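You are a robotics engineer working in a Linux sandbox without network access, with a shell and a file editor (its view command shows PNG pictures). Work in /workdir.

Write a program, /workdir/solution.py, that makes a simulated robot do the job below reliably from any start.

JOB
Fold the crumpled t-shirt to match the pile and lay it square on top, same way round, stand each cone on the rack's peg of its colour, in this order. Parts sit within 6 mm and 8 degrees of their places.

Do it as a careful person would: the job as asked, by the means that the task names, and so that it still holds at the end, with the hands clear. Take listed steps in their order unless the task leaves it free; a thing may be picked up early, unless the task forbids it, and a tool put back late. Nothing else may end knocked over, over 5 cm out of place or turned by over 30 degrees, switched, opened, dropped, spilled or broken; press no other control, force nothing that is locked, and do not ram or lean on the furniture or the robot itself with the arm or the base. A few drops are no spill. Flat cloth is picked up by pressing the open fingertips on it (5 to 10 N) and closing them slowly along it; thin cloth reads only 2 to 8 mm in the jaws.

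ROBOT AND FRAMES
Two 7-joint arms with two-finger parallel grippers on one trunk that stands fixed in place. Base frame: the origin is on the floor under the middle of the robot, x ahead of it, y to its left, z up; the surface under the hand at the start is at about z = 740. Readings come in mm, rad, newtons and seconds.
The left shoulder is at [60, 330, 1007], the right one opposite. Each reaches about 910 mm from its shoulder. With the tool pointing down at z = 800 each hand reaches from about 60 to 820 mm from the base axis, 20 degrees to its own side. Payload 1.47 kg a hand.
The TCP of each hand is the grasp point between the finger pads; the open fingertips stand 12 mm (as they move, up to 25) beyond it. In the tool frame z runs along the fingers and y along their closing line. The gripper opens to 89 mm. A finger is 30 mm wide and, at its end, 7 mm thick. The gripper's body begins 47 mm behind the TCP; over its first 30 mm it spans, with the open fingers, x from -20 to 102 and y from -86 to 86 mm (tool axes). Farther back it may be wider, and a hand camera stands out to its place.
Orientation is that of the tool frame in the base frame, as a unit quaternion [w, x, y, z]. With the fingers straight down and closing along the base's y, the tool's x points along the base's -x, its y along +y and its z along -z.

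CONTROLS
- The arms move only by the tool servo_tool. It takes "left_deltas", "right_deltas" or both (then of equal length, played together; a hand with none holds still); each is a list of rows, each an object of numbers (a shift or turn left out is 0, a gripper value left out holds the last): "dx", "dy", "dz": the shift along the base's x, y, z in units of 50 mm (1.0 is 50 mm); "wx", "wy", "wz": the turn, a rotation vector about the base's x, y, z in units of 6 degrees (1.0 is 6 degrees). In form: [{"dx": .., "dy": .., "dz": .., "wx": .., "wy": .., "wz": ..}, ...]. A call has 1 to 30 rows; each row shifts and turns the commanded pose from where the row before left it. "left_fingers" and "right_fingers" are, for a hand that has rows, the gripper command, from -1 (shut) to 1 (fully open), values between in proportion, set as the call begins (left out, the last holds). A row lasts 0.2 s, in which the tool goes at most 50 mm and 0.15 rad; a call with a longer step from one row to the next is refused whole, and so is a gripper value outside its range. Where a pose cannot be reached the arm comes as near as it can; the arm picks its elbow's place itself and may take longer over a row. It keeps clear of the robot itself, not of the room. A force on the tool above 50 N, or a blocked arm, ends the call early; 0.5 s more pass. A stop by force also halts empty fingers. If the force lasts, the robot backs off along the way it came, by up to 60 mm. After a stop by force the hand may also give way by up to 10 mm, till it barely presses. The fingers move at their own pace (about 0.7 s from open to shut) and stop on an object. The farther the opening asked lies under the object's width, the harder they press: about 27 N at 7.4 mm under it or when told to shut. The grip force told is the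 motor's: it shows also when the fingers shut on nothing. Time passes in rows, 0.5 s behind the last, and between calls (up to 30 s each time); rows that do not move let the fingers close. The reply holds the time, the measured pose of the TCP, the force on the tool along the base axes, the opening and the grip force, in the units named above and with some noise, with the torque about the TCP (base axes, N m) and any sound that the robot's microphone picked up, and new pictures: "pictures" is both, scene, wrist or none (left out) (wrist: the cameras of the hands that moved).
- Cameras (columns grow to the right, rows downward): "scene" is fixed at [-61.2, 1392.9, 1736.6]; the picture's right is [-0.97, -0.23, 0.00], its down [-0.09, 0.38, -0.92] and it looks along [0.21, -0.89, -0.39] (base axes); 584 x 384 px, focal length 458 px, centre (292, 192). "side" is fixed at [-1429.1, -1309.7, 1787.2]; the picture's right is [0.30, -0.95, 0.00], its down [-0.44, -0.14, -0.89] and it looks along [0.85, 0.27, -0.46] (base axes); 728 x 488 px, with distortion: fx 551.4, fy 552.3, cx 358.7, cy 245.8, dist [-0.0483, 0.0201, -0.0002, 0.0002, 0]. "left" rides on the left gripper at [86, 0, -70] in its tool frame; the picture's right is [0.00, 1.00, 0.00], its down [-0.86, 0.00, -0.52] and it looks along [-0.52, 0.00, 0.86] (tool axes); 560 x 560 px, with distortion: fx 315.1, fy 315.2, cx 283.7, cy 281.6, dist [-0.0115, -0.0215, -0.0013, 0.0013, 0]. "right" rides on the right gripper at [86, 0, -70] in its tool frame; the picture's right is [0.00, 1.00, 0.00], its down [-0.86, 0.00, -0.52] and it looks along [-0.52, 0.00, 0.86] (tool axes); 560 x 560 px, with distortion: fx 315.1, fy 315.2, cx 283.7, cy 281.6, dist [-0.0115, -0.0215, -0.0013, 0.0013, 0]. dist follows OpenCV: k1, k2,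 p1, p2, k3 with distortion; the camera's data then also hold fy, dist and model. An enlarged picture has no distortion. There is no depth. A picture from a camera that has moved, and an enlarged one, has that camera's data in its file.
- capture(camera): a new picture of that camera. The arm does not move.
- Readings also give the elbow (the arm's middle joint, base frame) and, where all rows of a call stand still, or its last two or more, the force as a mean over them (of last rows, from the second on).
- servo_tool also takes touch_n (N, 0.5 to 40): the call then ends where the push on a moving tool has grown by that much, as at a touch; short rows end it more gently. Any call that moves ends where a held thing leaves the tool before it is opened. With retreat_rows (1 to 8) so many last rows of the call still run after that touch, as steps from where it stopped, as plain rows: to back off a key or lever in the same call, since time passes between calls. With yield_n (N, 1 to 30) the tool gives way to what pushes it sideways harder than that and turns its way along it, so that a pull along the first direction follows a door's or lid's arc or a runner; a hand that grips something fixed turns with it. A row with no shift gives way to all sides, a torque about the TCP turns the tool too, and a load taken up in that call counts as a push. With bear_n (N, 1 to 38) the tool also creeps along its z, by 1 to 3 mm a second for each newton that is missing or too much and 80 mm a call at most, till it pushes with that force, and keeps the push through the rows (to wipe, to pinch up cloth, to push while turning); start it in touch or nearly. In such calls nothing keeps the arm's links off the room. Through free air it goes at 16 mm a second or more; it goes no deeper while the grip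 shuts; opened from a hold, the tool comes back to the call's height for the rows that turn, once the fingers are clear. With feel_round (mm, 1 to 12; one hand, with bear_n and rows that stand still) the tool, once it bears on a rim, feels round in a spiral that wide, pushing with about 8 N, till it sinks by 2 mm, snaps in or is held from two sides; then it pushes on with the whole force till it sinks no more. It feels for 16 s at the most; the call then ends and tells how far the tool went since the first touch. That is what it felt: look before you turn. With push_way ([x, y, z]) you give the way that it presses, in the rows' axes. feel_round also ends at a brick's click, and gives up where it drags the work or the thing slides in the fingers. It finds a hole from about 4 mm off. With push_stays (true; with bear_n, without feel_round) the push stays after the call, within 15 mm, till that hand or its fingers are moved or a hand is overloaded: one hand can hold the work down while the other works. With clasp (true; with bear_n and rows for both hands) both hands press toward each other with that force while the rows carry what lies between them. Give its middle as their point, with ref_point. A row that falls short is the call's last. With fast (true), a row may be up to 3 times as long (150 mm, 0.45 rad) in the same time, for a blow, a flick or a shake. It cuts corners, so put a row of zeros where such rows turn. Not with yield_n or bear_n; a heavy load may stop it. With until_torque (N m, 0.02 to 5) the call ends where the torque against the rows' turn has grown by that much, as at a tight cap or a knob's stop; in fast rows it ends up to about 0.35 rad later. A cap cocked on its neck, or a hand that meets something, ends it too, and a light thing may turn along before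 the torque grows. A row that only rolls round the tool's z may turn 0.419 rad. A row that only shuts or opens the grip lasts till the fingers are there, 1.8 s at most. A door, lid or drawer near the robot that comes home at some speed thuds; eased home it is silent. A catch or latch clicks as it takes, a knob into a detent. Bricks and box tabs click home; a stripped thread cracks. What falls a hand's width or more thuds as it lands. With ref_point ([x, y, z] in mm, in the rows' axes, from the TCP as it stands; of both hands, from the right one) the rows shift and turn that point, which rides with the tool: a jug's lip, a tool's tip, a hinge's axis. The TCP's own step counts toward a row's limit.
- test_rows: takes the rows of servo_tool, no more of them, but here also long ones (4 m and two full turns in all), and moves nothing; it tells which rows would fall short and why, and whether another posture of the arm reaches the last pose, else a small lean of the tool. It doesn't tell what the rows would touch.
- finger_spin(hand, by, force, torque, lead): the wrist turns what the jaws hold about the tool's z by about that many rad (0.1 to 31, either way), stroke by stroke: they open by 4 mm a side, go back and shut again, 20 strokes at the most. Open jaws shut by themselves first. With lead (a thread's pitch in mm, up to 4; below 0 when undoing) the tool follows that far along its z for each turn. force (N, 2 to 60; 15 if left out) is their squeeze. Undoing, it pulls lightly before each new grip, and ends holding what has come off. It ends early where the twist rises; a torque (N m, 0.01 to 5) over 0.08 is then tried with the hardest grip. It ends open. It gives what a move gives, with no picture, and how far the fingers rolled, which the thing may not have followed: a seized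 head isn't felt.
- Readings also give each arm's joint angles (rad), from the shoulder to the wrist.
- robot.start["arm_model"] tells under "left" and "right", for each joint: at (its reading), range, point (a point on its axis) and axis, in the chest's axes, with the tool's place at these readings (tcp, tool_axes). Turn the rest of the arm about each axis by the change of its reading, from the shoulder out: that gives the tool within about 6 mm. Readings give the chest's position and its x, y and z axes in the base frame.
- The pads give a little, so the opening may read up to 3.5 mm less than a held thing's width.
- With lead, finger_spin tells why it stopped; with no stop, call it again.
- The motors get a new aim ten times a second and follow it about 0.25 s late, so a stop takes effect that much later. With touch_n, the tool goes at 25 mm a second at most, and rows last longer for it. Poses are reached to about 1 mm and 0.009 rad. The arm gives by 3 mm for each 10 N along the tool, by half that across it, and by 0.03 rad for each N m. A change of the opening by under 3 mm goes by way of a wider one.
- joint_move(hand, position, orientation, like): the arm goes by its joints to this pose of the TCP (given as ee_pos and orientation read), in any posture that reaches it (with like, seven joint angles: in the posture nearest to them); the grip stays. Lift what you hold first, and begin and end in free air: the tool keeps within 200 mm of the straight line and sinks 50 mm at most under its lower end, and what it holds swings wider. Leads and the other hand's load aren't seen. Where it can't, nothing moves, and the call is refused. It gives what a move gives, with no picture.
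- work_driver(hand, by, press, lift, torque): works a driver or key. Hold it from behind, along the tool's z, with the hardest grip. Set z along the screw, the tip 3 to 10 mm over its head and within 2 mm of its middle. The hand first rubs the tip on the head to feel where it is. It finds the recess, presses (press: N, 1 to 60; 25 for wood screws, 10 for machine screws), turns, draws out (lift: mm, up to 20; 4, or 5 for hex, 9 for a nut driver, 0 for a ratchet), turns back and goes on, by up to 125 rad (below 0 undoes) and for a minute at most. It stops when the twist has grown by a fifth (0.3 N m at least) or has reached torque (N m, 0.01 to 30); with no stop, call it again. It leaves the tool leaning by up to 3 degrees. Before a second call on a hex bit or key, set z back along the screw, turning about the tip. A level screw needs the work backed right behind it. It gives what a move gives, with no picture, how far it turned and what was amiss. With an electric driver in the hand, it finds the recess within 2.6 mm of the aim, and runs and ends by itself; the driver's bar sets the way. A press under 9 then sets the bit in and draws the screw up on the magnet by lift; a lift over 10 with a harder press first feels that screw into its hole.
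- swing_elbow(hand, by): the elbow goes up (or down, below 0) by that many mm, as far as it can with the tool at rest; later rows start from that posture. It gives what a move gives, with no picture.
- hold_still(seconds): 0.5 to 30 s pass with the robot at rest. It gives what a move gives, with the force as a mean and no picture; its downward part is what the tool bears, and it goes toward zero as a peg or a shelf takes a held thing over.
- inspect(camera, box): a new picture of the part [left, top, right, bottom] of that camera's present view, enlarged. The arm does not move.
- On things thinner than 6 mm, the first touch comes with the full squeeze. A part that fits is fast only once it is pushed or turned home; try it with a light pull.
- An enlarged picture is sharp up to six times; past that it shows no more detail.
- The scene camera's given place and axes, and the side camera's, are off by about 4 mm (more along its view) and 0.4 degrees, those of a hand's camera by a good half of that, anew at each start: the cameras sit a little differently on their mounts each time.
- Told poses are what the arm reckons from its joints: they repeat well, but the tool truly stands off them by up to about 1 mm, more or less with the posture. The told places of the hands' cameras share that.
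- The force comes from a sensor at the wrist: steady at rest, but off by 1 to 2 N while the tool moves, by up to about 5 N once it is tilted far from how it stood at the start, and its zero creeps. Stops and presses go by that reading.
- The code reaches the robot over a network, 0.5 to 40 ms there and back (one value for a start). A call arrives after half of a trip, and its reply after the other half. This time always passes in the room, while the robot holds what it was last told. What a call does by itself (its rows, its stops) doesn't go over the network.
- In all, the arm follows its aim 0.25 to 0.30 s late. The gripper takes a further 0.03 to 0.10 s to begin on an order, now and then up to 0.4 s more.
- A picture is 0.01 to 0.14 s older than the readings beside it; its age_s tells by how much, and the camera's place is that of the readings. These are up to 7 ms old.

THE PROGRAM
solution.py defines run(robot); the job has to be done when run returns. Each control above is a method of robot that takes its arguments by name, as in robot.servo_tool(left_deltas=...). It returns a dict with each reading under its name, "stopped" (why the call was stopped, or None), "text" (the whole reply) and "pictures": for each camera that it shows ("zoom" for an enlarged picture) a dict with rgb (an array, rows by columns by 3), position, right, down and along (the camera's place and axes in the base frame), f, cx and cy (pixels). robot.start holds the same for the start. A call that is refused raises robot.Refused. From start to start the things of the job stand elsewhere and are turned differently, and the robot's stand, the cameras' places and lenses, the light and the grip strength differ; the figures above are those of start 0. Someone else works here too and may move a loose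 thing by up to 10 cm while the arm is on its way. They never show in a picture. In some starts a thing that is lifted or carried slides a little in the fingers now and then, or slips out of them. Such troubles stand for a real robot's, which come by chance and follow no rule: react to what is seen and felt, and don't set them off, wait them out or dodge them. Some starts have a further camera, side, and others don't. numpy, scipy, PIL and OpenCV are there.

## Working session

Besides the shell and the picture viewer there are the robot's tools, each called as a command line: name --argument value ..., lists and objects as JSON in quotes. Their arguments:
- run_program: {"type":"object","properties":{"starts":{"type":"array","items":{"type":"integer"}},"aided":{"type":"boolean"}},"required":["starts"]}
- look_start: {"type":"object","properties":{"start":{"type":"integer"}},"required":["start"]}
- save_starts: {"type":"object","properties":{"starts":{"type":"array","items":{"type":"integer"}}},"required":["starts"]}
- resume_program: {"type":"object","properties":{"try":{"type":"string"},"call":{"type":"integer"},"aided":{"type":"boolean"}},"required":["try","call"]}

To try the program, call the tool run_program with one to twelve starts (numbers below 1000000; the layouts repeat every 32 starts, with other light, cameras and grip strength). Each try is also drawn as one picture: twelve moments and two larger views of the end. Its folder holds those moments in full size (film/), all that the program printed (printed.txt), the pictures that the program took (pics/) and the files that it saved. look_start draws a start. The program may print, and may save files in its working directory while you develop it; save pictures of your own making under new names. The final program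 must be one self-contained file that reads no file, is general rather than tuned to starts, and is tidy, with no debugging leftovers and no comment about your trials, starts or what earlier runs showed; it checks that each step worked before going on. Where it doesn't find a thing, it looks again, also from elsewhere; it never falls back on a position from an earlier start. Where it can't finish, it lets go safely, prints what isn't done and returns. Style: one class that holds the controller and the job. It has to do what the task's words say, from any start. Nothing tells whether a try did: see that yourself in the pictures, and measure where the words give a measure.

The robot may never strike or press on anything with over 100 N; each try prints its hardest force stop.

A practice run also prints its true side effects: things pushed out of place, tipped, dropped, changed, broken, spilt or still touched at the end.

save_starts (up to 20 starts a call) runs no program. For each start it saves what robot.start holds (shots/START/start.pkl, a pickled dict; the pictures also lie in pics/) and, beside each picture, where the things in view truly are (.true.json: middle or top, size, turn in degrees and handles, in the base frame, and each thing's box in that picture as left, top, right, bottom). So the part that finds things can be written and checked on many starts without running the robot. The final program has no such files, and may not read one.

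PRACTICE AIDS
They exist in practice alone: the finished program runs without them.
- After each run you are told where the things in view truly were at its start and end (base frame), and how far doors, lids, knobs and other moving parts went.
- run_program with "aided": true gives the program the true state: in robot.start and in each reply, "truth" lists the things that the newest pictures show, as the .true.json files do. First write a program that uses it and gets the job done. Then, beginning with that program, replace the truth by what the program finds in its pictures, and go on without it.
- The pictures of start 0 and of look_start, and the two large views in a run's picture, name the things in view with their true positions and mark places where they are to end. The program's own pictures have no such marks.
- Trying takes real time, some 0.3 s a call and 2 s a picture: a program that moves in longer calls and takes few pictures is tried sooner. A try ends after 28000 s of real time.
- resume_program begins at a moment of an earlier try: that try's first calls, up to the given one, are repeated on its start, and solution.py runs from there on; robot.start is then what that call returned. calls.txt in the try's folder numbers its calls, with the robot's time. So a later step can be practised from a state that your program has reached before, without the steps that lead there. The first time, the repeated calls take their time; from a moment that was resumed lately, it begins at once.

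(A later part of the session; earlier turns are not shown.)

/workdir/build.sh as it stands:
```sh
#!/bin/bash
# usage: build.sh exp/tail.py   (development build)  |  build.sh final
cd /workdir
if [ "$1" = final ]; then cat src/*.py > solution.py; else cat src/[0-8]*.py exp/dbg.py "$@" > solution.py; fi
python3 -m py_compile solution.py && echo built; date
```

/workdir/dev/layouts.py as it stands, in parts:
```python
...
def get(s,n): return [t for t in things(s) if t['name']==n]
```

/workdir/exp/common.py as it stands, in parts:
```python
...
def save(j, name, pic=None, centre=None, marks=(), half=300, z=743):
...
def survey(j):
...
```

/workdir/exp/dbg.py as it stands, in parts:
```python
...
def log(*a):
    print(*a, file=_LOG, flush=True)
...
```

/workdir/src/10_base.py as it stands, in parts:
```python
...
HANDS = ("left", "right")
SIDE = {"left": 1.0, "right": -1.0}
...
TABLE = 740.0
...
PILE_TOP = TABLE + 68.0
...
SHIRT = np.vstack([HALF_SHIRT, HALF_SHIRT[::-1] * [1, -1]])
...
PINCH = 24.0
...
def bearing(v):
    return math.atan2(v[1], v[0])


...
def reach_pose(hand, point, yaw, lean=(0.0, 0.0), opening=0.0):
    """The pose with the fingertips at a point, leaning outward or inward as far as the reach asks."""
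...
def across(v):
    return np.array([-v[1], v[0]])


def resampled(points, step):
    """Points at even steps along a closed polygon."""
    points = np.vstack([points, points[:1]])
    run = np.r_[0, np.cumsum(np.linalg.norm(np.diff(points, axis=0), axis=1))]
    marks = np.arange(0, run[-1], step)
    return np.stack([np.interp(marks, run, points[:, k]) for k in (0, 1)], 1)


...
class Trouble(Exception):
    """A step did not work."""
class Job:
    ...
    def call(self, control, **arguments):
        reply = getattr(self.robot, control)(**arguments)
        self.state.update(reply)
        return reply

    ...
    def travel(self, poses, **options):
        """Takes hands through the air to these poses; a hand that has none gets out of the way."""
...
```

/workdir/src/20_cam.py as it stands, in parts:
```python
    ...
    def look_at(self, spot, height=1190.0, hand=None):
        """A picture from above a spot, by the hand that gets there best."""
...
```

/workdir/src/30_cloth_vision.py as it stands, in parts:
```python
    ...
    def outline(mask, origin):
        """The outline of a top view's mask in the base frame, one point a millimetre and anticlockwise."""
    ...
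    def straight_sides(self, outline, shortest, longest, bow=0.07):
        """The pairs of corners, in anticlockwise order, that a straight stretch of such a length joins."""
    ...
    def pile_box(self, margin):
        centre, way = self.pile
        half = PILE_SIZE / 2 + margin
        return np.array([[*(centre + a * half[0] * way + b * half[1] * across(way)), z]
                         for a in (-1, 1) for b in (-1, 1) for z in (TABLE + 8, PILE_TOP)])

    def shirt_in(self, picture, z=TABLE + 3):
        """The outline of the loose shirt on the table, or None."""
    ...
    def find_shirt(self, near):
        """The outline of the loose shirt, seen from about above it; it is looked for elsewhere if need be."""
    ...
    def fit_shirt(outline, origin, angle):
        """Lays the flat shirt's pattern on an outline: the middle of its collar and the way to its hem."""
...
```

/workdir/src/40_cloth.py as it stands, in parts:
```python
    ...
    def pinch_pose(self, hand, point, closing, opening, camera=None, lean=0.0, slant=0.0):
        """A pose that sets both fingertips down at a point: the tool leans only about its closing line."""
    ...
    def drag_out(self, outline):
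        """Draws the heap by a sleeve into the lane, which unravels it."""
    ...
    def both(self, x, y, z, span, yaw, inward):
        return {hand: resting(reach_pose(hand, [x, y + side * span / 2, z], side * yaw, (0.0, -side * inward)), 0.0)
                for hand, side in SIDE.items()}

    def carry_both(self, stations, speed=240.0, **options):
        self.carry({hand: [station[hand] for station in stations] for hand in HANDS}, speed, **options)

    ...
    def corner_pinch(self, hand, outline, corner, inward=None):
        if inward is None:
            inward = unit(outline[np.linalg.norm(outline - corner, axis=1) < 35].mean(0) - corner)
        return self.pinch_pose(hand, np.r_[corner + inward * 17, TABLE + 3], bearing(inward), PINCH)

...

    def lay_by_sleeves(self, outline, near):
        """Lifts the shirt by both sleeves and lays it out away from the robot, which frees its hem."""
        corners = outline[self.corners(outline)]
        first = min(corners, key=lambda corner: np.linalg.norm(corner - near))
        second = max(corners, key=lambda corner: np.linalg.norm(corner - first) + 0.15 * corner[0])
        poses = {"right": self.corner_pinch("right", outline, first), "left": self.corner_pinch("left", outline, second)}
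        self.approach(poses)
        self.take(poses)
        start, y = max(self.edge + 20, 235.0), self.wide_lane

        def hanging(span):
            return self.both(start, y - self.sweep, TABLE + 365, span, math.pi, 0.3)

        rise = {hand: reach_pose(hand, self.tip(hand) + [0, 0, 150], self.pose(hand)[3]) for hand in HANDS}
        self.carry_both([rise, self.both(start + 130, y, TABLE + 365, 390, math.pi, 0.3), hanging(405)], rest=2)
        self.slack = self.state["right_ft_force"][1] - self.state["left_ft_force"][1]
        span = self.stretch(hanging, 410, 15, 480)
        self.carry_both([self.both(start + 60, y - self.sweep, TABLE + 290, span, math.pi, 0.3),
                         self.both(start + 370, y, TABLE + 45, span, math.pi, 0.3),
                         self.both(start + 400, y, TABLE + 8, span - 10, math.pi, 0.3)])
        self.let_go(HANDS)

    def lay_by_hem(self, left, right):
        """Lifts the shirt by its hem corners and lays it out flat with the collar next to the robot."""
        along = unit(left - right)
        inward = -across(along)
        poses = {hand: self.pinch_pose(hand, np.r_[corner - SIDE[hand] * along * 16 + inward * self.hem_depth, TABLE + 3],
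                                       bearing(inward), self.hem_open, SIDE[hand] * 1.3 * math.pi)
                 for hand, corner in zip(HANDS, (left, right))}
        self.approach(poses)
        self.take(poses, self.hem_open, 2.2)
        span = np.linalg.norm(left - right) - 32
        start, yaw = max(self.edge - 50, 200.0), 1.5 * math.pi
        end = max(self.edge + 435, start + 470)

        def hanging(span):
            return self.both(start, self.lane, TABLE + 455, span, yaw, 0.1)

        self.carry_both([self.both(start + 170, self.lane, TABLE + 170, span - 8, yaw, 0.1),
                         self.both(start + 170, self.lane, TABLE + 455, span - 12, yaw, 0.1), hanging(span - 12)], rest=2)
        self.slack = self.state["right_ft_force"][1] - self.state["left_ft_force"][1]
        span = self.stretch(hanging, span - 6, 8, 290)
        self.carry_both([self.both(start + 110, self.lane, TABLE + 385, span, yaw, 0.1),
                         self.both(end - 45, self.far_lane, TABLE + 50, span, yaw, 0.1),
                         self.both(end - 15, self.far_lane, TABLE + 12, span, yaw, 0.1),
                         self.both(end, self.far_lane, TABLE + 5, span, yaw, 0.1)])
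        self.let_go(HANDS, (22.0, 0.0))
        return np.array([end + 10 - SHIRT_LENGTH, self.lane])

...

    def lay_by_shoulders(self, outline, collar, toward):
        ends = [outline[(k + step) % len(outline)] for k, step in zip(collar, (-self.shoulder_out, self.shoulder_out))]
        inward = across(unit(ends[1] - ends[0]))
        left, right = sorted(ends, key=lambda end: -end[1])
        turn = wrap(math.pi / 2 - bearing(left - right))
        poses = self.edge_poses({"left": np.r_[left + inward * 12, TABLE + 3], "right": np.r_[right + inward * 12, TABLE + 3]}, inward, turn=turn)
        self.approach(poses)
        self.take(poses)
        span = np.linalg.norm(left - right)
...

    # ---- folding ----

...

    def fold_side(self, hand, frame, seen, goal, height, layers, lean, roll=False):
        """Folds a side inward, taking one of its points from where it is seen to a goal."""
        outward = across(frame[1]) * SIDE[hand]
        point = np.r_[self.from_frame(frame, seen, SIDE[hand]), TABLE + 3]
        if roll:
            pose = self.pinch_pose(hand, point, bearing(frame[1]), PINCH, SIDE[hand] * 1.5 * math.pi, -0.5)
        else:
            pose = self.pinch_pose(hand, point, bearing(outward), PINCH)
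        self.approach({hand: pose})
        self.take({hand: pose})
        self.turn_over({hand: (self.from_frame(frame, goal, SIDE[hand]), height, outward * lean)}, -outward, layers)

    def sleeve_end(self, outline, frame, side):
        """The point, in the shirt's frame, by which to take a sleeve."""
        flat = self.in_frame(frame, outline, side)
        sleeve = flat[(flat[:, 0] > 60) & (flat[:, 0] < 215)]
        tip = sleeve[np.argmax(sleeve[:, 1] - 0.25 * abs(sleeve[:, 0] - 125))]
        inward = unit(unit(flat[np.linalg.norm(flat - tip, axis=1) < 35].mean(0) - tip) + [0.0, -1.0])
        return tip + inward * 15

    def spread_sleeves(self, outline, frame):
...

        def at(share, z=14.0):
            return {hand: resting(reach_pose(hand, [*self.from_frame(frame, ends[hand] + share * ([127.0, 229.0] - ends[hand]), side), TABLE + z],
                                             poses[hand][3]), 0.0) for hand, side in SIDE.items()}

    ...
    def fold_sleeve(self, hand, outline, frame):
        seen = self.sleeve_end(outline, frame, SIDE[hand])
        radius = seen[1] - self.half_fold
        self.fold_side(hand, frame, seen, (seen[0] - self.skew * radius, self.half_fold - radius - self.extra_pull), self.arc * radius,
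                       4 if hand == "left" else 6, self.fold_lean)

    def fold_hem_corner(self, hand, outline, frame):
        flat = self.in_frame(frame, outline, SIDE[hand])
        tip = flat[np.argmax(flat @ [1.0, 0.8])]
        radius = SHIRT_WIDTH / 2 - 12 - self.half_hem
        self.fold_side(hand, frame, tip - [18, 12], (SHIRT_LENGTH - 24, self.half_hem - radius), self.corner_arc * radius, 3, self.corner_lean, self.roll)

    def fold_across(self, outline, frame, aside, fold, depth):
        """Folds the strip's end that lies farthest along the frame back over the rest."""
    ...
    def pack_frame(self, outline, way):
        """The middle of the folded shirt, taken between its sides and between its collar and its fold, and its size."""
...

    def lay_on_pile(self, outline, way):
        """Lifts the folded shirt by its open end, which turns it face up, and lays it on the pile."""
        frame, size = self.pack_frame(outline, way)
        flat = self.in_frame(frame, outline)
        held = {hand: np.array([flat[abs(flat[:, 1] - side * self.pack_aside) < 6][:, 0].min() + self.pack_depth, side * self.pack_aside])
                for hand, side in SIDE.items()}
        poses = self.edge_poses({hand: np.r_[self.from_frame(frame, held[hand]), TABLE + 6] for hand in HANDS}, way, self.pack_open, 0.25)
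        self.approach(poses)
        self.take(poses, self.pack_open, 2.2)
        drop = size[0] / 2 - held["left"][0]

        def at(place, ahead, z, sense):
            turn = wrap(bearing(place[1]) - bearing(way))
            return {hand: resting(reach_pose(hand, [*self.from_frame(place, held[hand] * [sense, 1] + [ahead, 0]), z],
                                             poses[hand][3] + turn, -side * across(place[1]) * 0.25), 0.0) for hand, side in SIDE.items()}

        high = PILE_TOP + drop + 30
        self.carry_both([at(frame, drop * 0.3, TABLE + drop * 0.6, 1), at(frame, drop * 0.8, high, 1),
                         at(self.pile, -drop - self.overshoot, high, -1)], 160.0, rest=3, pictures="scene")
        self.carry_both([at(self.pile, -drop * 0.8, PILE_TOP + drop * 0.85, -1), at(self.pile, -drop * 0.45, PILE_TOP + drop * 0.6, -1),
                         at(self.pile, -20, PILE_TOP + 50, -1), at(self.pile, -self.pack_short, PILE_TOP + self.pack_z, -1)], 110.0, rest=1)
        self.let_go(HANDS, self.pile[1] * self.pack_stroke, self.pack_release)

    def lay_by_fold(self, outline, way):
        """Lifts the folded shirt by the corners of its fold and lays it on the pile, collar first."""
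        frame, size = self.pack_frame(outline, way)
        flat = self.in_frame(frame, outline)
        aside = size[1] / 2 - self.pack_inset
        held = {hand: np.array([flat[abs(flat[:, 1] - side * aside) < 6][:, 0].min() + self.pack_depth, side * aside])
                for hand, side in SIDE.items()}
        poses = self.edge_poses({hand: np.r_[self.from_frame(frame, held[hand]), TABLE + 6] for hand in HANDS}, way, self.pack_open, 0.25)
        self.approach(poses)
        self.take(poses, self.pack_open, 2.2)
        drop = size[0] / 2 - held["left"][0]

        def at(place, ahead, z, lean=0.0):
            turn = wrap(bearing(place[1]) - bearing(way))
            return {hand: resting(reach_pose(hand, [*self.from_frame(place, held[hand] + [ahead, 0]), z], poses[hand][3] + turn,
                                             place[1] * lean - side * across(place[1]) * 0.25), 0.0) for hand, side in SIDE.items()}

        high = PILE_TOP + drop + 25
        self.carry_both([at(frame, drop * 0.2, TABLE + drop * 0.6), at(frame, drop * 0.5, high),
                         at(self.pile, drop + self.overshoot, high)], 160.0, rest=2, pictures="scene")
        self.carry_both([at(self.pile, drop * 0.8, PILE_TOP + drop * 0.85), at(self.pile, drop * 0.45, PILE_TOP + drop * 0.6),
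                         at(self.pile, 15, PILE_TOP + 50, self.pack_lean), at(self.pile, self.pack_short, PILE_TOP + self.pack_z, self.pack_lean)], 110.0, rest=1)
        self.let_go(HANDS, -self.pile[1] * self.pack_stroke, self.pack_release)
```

View /workdir/dev/v.jpg

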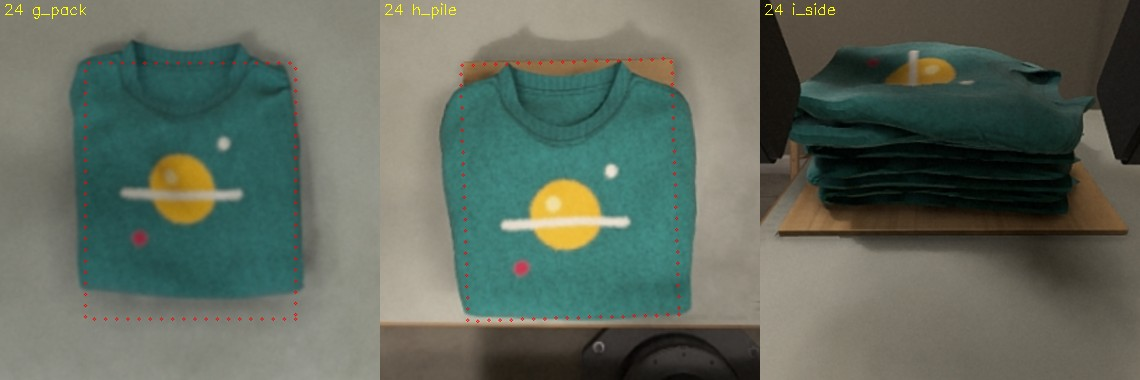

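```bash
cd /workdir
grep variant runs/014_start{2,5,9,13,24}/log.txt | cut -c1-330; sed -n 8,26p exp/e9.py; tail -8 runs/016_start12/log.txt | cut -c1-150; cat dev/layouts.py | head -20
```

```text
runs/014_start2/log.txt:variant 6 toward 0 spread 1 collar_over 1 roll 0
runs/014_start5/log.txt:variant 0 toward 0 spread 1 collar_over 1 roll 0
runs/014_start9/log.txt:variant 2 toward 0 spread 1 collar_over 1 roll 1
runs/014_start13/log.txt:variant 11 toward 0 spread 1 collar_over 1 roll 0
runs/014_start24/log.txt:variant 10 toward 0 spread 0 collar_over 1 roll 0
    j.drag_lift, j.twist, j.sweep = pick(200, 160, 200), pick(1.3, 1.3, 1.3, 0.7), pick(50, 0)
    spread = pick(1, 0, 1, 1, 0, 0, 1, 1, 1, 0, 0, 1)
    collar_over = pick(1, 1, 1, 0, 0, 0, 1, 1, 1, 0, 1, 1)
    j.half_fold, j.half_hem = 97, 80
    j.skew = pick(0.1, 0.0, 0.1)
    j.arc = pick(0.7, 0.55, 0.7, 0.55, 0.7)
    j.fold_lean, j.stroke = 0.4, 18
    j.corner_arc = pick(0.8, 1.1, 0.8, 1.1, 1.1, 0.8, 0.8)
    j.corner_lean = pick(0.7, 0.4, 0.7)
    j.roll = pick(0, 0, 1, 1, 0, 1, 0, 0, 1, 0, 0, 0)
    j.hem_arc = pick(0.65, 0.45, 0.55)
    j.pack_open = pick(44, 52)
    j.pack_depth = j.pack_open / 2 - 6
    j.pack_end, j.pack_stroke, j.overshoot = (14, pick(0, 0, 12), 15)
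    log('variant', var, 'toward', toward, 'spread', spread, 'collar_over', collar_over, 'roll', j.roll)
    try:
        o = j.shirt_in(first)
        goal = j.drag_out(j.find_shirt(o.mean(0)))
        o = j.find_shirt(goal + [220, 170]); save(j, 'b_drag', centre=(o.min(0) + o.max(0)) / 2, marks=o[j.corners(o)])
#25 se3 t49 | L 273,328,1130 y180 l0,-17 w2.1 F-0,-2,0 J0.1,-0.9,-0.2 | R 272,-141,1129 y-180 l0,17 w5.2 F-0,2,-0 J0.4,-0.8,0.0  
#26 se12 t52 | L 671,394,774 y180 l-0,-17 w2.1 F-0,-1,0 J0.1,0.8,-0.4 | R 671,-66,774 y-180 l-0,17 w4.8 F-0,1,-0 J0.3,0.8,-0.0  
#27 se1 t54 | L 671,394,773 y180 l-0,-17 w16.0 F-0,0,0 J0.1,0.8,-0.4 | R 671,-67,774 y-180 l-0,17 w16.0 F-0,0,0 J0.3,0.8,-0.0  
#28 se7 t57 | L 672,394,943 y180 l-0,-17 w16.0 F-0,0,-0 J0.1,0.6,-0.4 | R 672,-67,943 y-180 l-0,17 w16.0 F0,-0,0 J0.3,0.6,-0.0  
#29 se8 t60 | L 442,133,1190 y180 l15,-0 w88.8 F-0,0,0 J0.6,-0.3,-0.0 | R 302,-619,1101 y-214 l0,0 w16.0 F-0,-0,-0 J-0.1,-0.4,-0.6  
#30 ca0 t60  
== c_lay1 {'centre': [593.0, 126.0, 747.0], 'lies_open': 0.65, 'top_z': 775.0}
TROUBLE the cloth is out of reach
import json,glob,numpy as np
def things(s):
    th={}
    for f in glob.glob(f'/workdir/shots/{s}/pics/*.true.json'):
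        for t in json.load(open(f))['things']: th[(t['name'],tuple(t['centre']))]=t
    return list(th.values())
def get(s,n): return [t for t in things(s) if t['name']==n]
```

```bash
cd /workdir && grep -l "got away" runs/*/printed.txt | tr '\n' ' '; for r in $(grep -l "got away" runs/01[1346]*/printed.txt); do d=$(dirname $r); echo $d; grep -B7 TROUBLE $d/log.txt | grep -E "se[0-9]{2}|==" | tail -2 | cut -c1-175; done
```

```text
runs/011_start2/printed.txt runs/012_start11/printed.txt runs/012_start12/printed.txt runs/012_start14/printed.txt runs/012_start17/printed.txt runs/012_start22/printed.txt runs/012_start8/printed.txt runs/011_start2
#19 se22 t38 | L 448,167,1093 y169 l1,-15 w1.9 F-1,1,2 J0.0,-0.3,0.2 | R 391,-212,1096 y-166 l-0,14 w0.0 F-2,0,1 J0.7,-0.5,-0.4 STOP stopped in row 17 (right hand): the held t
```

```bash
cd /workdir && python3 - <<'E'
s=open('src/40_cloth.py').read()
# drop unused experiments
a=s.index('    def lay_by_shoulders'); b=s.index('    # ---- folding')
s=s[:a]+s[b:]
a=s.index('    def lay_on_pile'); b=s.index('    def lay_by_fold')
s=s[:a]+s[b:].replace('lay_by_fold','lay_on_pile')
s=s.replace('''    def lay_by_sleeves(self, outline, near):
        """Lifts the shirt by both sleeves and lays it out away from the robot, which frees its hem."""
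        corners = outline[self.corners(outline)]
        first = min(corners, key=lambda corner: np.linalg.norm(corner - near))
        second = max(corners, key=lambda corner: np.linalg.norm(corner - first) + 0.15 * corner[0])
        poses = {"right": self.corner_pinch("right", outline, first), "left": self.corner_pinch("left", outline, second)}
''','''    def lay_by_sleeves(self, outline, left, right):
        """Lifts the shirt by both sleeves and lays it out away from the robot, which frees its hem."""
        poses = {"left": self.corner_pinch("left", outline, left), "right": self.corner_pinch("right", outline, right)}
''')
s=s.replace('''        self.carry_both([self.both(start + 170, self.lane, TABLE + 170, span - 8, yaw, 0.1),
                         self.both(start + 170, self.lane, TABLE + 455, span - 12, yaw, 0.1), hanging(span - 12)], rest=2)
''','''        near = max(self.edge - 80, 200.0)
        self.carry_both([self.both(near + x, self.lane, TABLE + z, span - 10, yaw, 0.1) for x, z in self.peel] + [hanging(span - 12)], rest=2)
''')
s=s.replace("([127.0, 229.0] - ends[hand])","(goals[hand] - ends[hand])").replace('''        def at(share, z=14.0):''','''        goals = {hand: np.array([end[0] + self.spread_up * (127.0 - end[0]), 229.0]) for hand, end in ends.items()}

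        def at(share, z=self.spread_z):''')
s=s.replace('''    def fold_side(self, hand, frame, seen, goal, height, layers, lean, roll=False):''','''    def fold_side(self, hand, frame, seen, goal, height, layers, lean):''')
s=s.replace('''        if roll:
            pose = self.pinch_pose(hand, point, bearing(frame[1]), PINCH, SIDE[hand] * 1.5 * math.pi, -0.5)
        else:
            pose = self.pinch_pose(hand, point, bearing(outward), PINCH)
''','''        pose = self.pinch_pose(hand, point, bearing(outward), PINCH)
''').replace(", self.corner_lean, self.roll)",", self.corner_lean)")
s=s.replace('''        drop = size[0] / 2 - held["left"][0]

        def at(place, ahead, z, lean=0.0):''','''        held = {hand: held[hand] - [0, side * self.pack_ease] for hand, side in SIDE.items()}
        drop = size[0] / 2 - held["left"][0]

        def at(place, ahead, z, lean=0.0):''')
open('src/40_cloth.py','w').write(s)
E
cat > exp/e13.py <<'E'
STARTS = {5: [481, 430], 8: [457, 350], 9: [369, 164], 11: [350, 471], 14: [420, 408], 22: [417, 324], 28: [426, 508], 17: [453, 357], 30: [378, 578], 12: [430, 485], 24: [494, 258], 13: [417, 111]}
def side_view(j, name):
    j.travel({'left': reach_pose('left', [j.pile[0][0], j.pile[0][1] - 240, 860], 0.5 * math.pi, (0, 0.45))})
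    cv2.imwrite(name + '.png', j.call('capture', camera='left')['pictures']['left']['rgb'][::-1, ::-1, ::-1][100:400, 130:430])
def run(robot):
    j = Job(robot)
    first = survey(j)
    var = int(np.argmin([np.linalg.norm(j.pile[0] - p) for p in STARTS.values()]))
    pick = lambda *v: v[var % len(v)]
    j.drag_lift, j.twist, j.sweep = 200, pick(1.3, 1.3, 1.3, 1.9), 50
    j.hem_depth, j.hem_open = 9, 27
    j.peel = pick([(10, 60), (130, 210), (400, 290), (420, 455)], [(10, 40), (200, 170), (440, 200), (450, 330), (400, 455)], [(10, 150), (260, 330), (330, 455)])
    j.half_fold, j.half_hem = pick(86, 90), 88
    j.skew, j.extra_pull, j.arc = pick(0.0, 0.0, -0.1, 0.1), 0, 0.7
    j.corner_arc, j.corner_lean = 0.8, 0.7
    j.hem_arc = 0.6
    j.spread_up, j.spread_z = pick((0.3, 30.0), (0.6, 14.0), (1.0, 40.0), (0.6, 40.0))
    j.pack_depth, j.pack_open, j.pack_inset, j.pack_lean, j.pack_ease = 14, 44, 22, 0.4, 4
    j.overshoot, j.pack_z, j.pack_release, j.pack_stroke, j.pack_short = 10, 12, 24, 14, 4
    log('variant', var, {k: v for k, v in vars(j).items() if k.startswith(('peel', 'spread', 'twist', 'half', 'skew'))})
    try:
        o = j.shirt_in(first)
        goal = j.drag_out(j.find_shirt(o.mean(0)))
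        o = j.find_shirt(goal + [220, 170]); save(j, 'b_drag', centre=(o.min(0) + o.max(0)) / 2, marks=o[j.corners(o)])
        spot = [j.edge + 255, j.lane]
        corners = o[j.corners(o)]
        right = min(corners, key=lambda c: np.linalg.norm(c - goal))
        left = max(corners, key=lambda c: np.linalg.norm(c - right) + 0.15 * c[0])
        for attempt in range(3):
            j.lay_by_sleeves(o, left, right)
            o = j.find_shirt(spot); save(j, 'c_lay1' + 'b' * attempt, marks=o[j.corners(o)])
            hems = j.straight_sides(o, 275, 325)
            log('hems', [(np.round(a), np.round(b), round(np.linalg.norm(a - b))) for a, b in j.straight_sides(o, 200, 325)])
            hems = [h for h in hems if h[0][1] - h[1][1] > 200]
            if hems: break
            corners = o[j.corners(o)]
            corners = corners[corners[:, 0] > o[:, 0].max() - 130]
            left, right = (max(corners, key=lambda c: side * c[1] - 0.4 * c[0]) for side in (1, -1))
        else:
            raise Trouble('no hem')
        left, right = min(hems, key=lambda h: h[0][0] + h[1][0])
        collar = j.lay_by_hem(left, right)
        o = j.find_shirt(spot)
        frame = j.fit_shirt(o, collar, 0.0)
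        save(j, 'd_lay2', marks=frame[0] + resampled(SHIRT, 8) @ np.array([frame[1], across(frame[1])]))
        box = frame[0] + resampled(np.array([[0, -94], [0, 94], [429, 94], [429, -94]]), 10) @ np.array([frame[1], across(frame[1])])
        ends = [j.sleeve_end(o, frame, side) for side in (1, -1)]
        log('frame', frame, 'ends', ends)
        if min(e[1] for e in ends) < 212:
            j.spread_sleeves(o, frame)
            o = j.find_shirt(spot)
            frame = j.fit_shirt(o, frame[0], bearing(frame[1]))
            save(j, 'd_spread', marks=frame[0] + resampled(SHIRT, 8) @ np.array([frame[1], across(frame[1])]))
            log('frame', frame, 'ends', [j.sleeve_end(o, frame, side) for side in (1, -1)])
        j.fold_lean, j.stroke = 0.4, 18
        for h in HANDS: j.fold_sleeve(h, o, frame)
        o = j.find_shirt(spot); save(j, 'e_half', marks=box)
        for h in HANDS: j.fold_hem_corner(h, o, frame)
        o = j.find_shirt(spot); save(j, 'f_sides', marks=box)
        j.fold_across(o, (frame[0], -frame[1]), 66, -228, 19)
        mid = frame[0] + frame[1] * 345
        o = j.shirt_in(j.look_at(mid), TABLE + 14); save(j, 'g_pack', marks=box, centre=mid, half=170, z=754)
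        log('pack', j.pack_frame(o, frame[1]))
        j.lay_on_pile(o, frame[1])
        marks = resampled(j.pile_box(0)[[0, 2, 6, 4], :2], 10)
        j.look_at(j.pile[0], hand='left'); save(j, 'h_pile', centre=j.pile[0], half=170, z=PILE_TOP + 14, marks=marks)
        side_view(j, 'i_side')
    except Trouble as e:
        log('TROUBLE', e); print(e)
E
./build.sh exp/common.py exp/e13.py; python3 dev/mock.py runs/014_start24 004 006 020 040 060 082 082 106 120 135 139 | tail -5; grep -E "^(==|hems|frame|pack|TROUB)" /tmp/mock/log.txt | cut -c1-200;  grep -A9 hems /tmp/mock/log.txt | cut -c1-150
```

```text
built
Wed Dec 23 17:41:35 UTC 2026
== b_drag {'centre': [825.0, 309.0, 772.0], 'lies_open': 0.21, 'top_z': 851.0}
== c_lay1 {'centre': [825.0, 309.0, 772.0], 'lies_open': 0.21, 'top_z': 851.0}
hems [(array([ 798., -288.]), array([779., -39.]), 250), (array([793., -30.]), array([754., 170.]), 204), (array([489.,  26.]), array([ 544., -272.]), 303)]
== d_lay2 {'centre': [825.0, 309.0, 772.0], 'lies_open': 0.21, 'top_z': 851.0}
frame (array([393.27601866, -86.4434273 ]), array([ 0.99999636, -0.00269809])) ends [array([120.85146759, 180.79285113]), array([128.38505728, 197.71674665])]
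== d_spread {'centre': [825.0, 309.0, 772.0], 'lies_open': 0.21, 'top_z': 851.0}
frame (array([397.28551725, -25.36900269]), array([ 0.99724651, -0.07415788])) ends [array([124.75919943,  25.82682207]), array([109.83666238, 151.22872623])]
== e_half {'centre': [825.0, 309.0, 772.0], 'lies_open': 0.21, 'top_z': 851.0}
== f_sides {'centre': [825.0, 309.0, 772.0], 'lies_open': 0.21, 'top_z': 851.0}
hems [(array([ 798., -288.]), array([779., -39.]), 250), (array([793., -30.]), array([754., 170.]), 204), (array([489.,  26.]), array([ 544., -272.]),
#33 se8 t60 | L 500,12,994 y280 l0,-0 w16.0 F0,0,0 J0.0,0.0,0.0 | R 550,-254,994 y-260 l-0,0 w89.0 F0,0,0 J0.0,0.0,0.0  ['']
#34 se6 t62 | L 500,12,768 y280 l0,-0 w27.0 F0,0,0 J0.0,0.0,0.0 | R 550,-254,768 y-260 l-0,0 w27.0 F0,0,0 J0.0,0.0,0.0  ['']
#35 se2 t63 | L 500,12,768 y280 l0,-0 w27.0 F0,0,0 J0.0,0.0,0.0 | R 550,-254,768 y-260 l-0,0 w27.0 F0,0,0 J0.0,0.0,0.0  ['']
#36 se1 t63 | L 500,12,768 y280 l0,-0 w2.5 F0,0,0 J0.0,0.0,0.0 | R 550,-254,768 y-260 l-0,0 w2.5 F0,0,0 J0.0,0.0,0.0  ['']
#37 se3 t64 | L 500,12,782 y280 l0,-0 w2.5 F0,0,0 J0.0,0.0,0.0 | R 550,-254,782 y-260 l-0,0 w2.5 F0,0,0 J0.0,0.0,0.0  ['']
#38 se30 t76 | L 348,42,1221 y270 l3,-7 w2.5 F0,0,0 J0.0,0.0,0.0 | R 349,-223,1220 y-270 l2,6 w2.5 F0,0,0 J0.0,0.0,0.0  ['']
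#39 se3 t78 | L 303,41,1220 y270 l0,-6 w2.5 F0,0,0 J0.0,0.0,0.0 | R 303,-223,1220 y-270 l0,6 w2.5 F0,0,0 J0.0,0.0,0.0  ['']
#40 se3 t79 | L 303,48,1220 y270 l0,-6 w2.5 F0,0,0 J0.0,0.0,0.0 | R 303,-230,1220 y-270 l0,6 w2.5 F0,0,0 J0.0,0.0,0.0  ['']
#41 se3 t80 | L 303,52,1220 y270 l-0,-6 w2.5 F0,0,0 J0.0,0.0,0.0 | R 303,-234,1220 y-270 l0,6 w2.5 F0,0,0 J0.0,0.0,0.0  ['']Traceback (most recent call last):
  File "/workdir/dev/mock.py", line 46, in <module>
    g['run'](Robot())
    ~~~~~~~~^^^^^^^^^
  File "/workdir/solution.py", line 819, in run
    j.fold_across(o, (frame[0], -frame[1]), 66, -228, 19)
    ~~~~~~~~~~~~~^^^^^^^^^^^^^^^^^^^^^^^^^^^^^^^^^^^^^^^^
  File "/workdir/solution.py", line 660, in fold_across
    held = {hand: flat[abs(flat[:, 1] - side * aside) < 6][:, 0].max() - depth for hand, side in sides.items()}
                  ~~~~~~~~~~~~~~~~~~~~~~~~~~~~~~~~~~~~~~~~~~~~~~~~~~^^
    return umr_maximum(a, axis, None, out, keepdims, initial, where)
ValueError: zero-size array to reduction operation maximum which has no identity
```

```bash
cd /workdir && python3 dev/mock.py runs/014_start24 004 006 020 040 060 060 082 106 120 135 139 | tail -5; grep -E "^(TROUB|pack)" /tmp/mock/log.txt | cut -c1-200; python3 - <<'E'
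import sys; sys.path.insert(0,'/workdir/dev')
from layouts import *
for s in range(32):
    p=get(s,'folded teal t-shirt')[0]['centre']; c=get(s,'batch thread cone'); r=get(s,'peg rack')
    lane=p[1]-105-250
    print(s,'pile',p[:2],'lane',lane,'cones',sorted([(int(k['centre'][1]-lane),int(k['centre'][0])) for k in c])[::-1][:3],'rack',(int(r[0]['centre'][1]-lane),int(r[0]['centre'][0])) if r else None)
E
```

```text
pack ((array([751.25210038, -93.90646641]), array([ 0.99999421, -0.00340284])), array([204.03963017, 196.13237464]))
0 pile [410.0, 373.0] lane 18.0 cones [(-164, 310), (-240, 376), (-374, 306)] rack (-329, 604)
1 pile [360.0, 468.0] lane 113.0 cones [(-258, 270), (-267, 311), (-404, 236)] rack (-389, 551)
2 pile [428.0, 299.0] lane -56.0 cones [(-262, 393), (-293, 493), (-297, 270)] rack (-378, 626)
3 pile [473.0, 330.0] lane -25.0 cones [(-203, 356), (-375, 308), (-388, 417)] rack (-394, 618)
4 pile [421.0, 113.0] lane -242.0 cones [(-245, 338), (-394, 397), (-490, 430)] rack (-351, 580)
5 pile [481.0, 430.0] lane 75.0 cones [(-301, 427), (-489, 333), (-501, 478)] rack (-482, 648)
6 pile [469.0, 159.0] lane -196.0 cones [(-231, 380), (-331, 479), (-514, 471)] rack (-420, 674)
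7 pile [392.0, 326.0] lane -29.0 cones [(-203, 494), (-293, 260), (-359, 403)] rack (-366, 570)
8 pile [457.0, 350.0] lane -5.0 cones [(-319, 392), (-342, 527), (-383, 369)] rack (-501, 670)
9 pile [369.0, 164.0] lane -191.0 cones [(-311, 300), (-315, 387), (-414, 218)] rack (-327, 543)
10 pile [387.0, 447.0] lane 92.0 cones [(-197, 243), (-271, 370), (-450, 282)] rack (-404, 491)
11 pile [350.0, 471.0] lane 116.0 cones [(-280, 343), (-343, 264), (-416, 306)] rack (-382, 527)
12 pile [430.0, 485.0] lane 130.0 cones [(-246, 578), (-328, 406), (-527, 261)] rack (-469, 589)
13 pile [417.0, 111.0] lane -244.0 cones [(-243, 349), (-280, 565), (-291, 448)] rack (-431, 598)
14 pile [420.0, 408.0] lane 53.0 cones [(-298, 303), (-455, 305), (-461, 451)] rack (-442, 603)
15 pile [469.0, 139.0] lane -216.0 cones [(-197, 370), (-265, 458), (-349, 485)] rack (-275, 651)
16 pile [464.0, 365.0] lane 10.0 cones [(-222, 347), (-285, 503), (-469, 324)] rack (-377, 673)
17 pile [453.0, 357.0] lane 2.0 cones [(-270, 396), (-486, 345), (-494, 547)] rack (-448, 676)
18 pile [469.0, 447.0] lane 92.0 cones [(-251, 415), (-309, 346), (-407, 302)] rack (-280, 575)
19 pile [368.0, 324.0] lane -31.0 cones [(-203, 287), (-268, 303), (-398, 219)] rack (-453, 559)
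20 pile [456.0, 241.0] lane -114.0 cones [(-235, 458), (-254, 309), (-372, 362)] rack (-426, 609)
21 pile [421.0, 486.0] lane 131.0 cones [(-182, 308), (-255, 423), (-347, 410)] rack (-262, 601)
22 pile [417.0, 324.0] lane -31.0 cones [(-291, 372), (-370, 349), (-438, 365)] rack (-341, 616)
23 pile [464.0, 323.0] lane -32.0 cones [(-229, 498), (-335, 477), (-452, 336)] rack (-279, 645)
24 pile [494.0, 258.0] lane -97.0 cones [(-265, 446), (-343, 511), (-431, 366)] rack (-359, 721)
25 pile [412.0, 290.0] lane -65.0 cones [(-192, 282), (-263, 380), (-447, 553)] rack (-274, 555)
26 pile [452.0, 369.0] lane 14.0 cones [(-348, 378), (-403, 385), (-443, 550)] rack (-318, 639)Traceback (most recent call last):
  File "<stdin>", line 4, in <module>
IndexError: list index out of range
```

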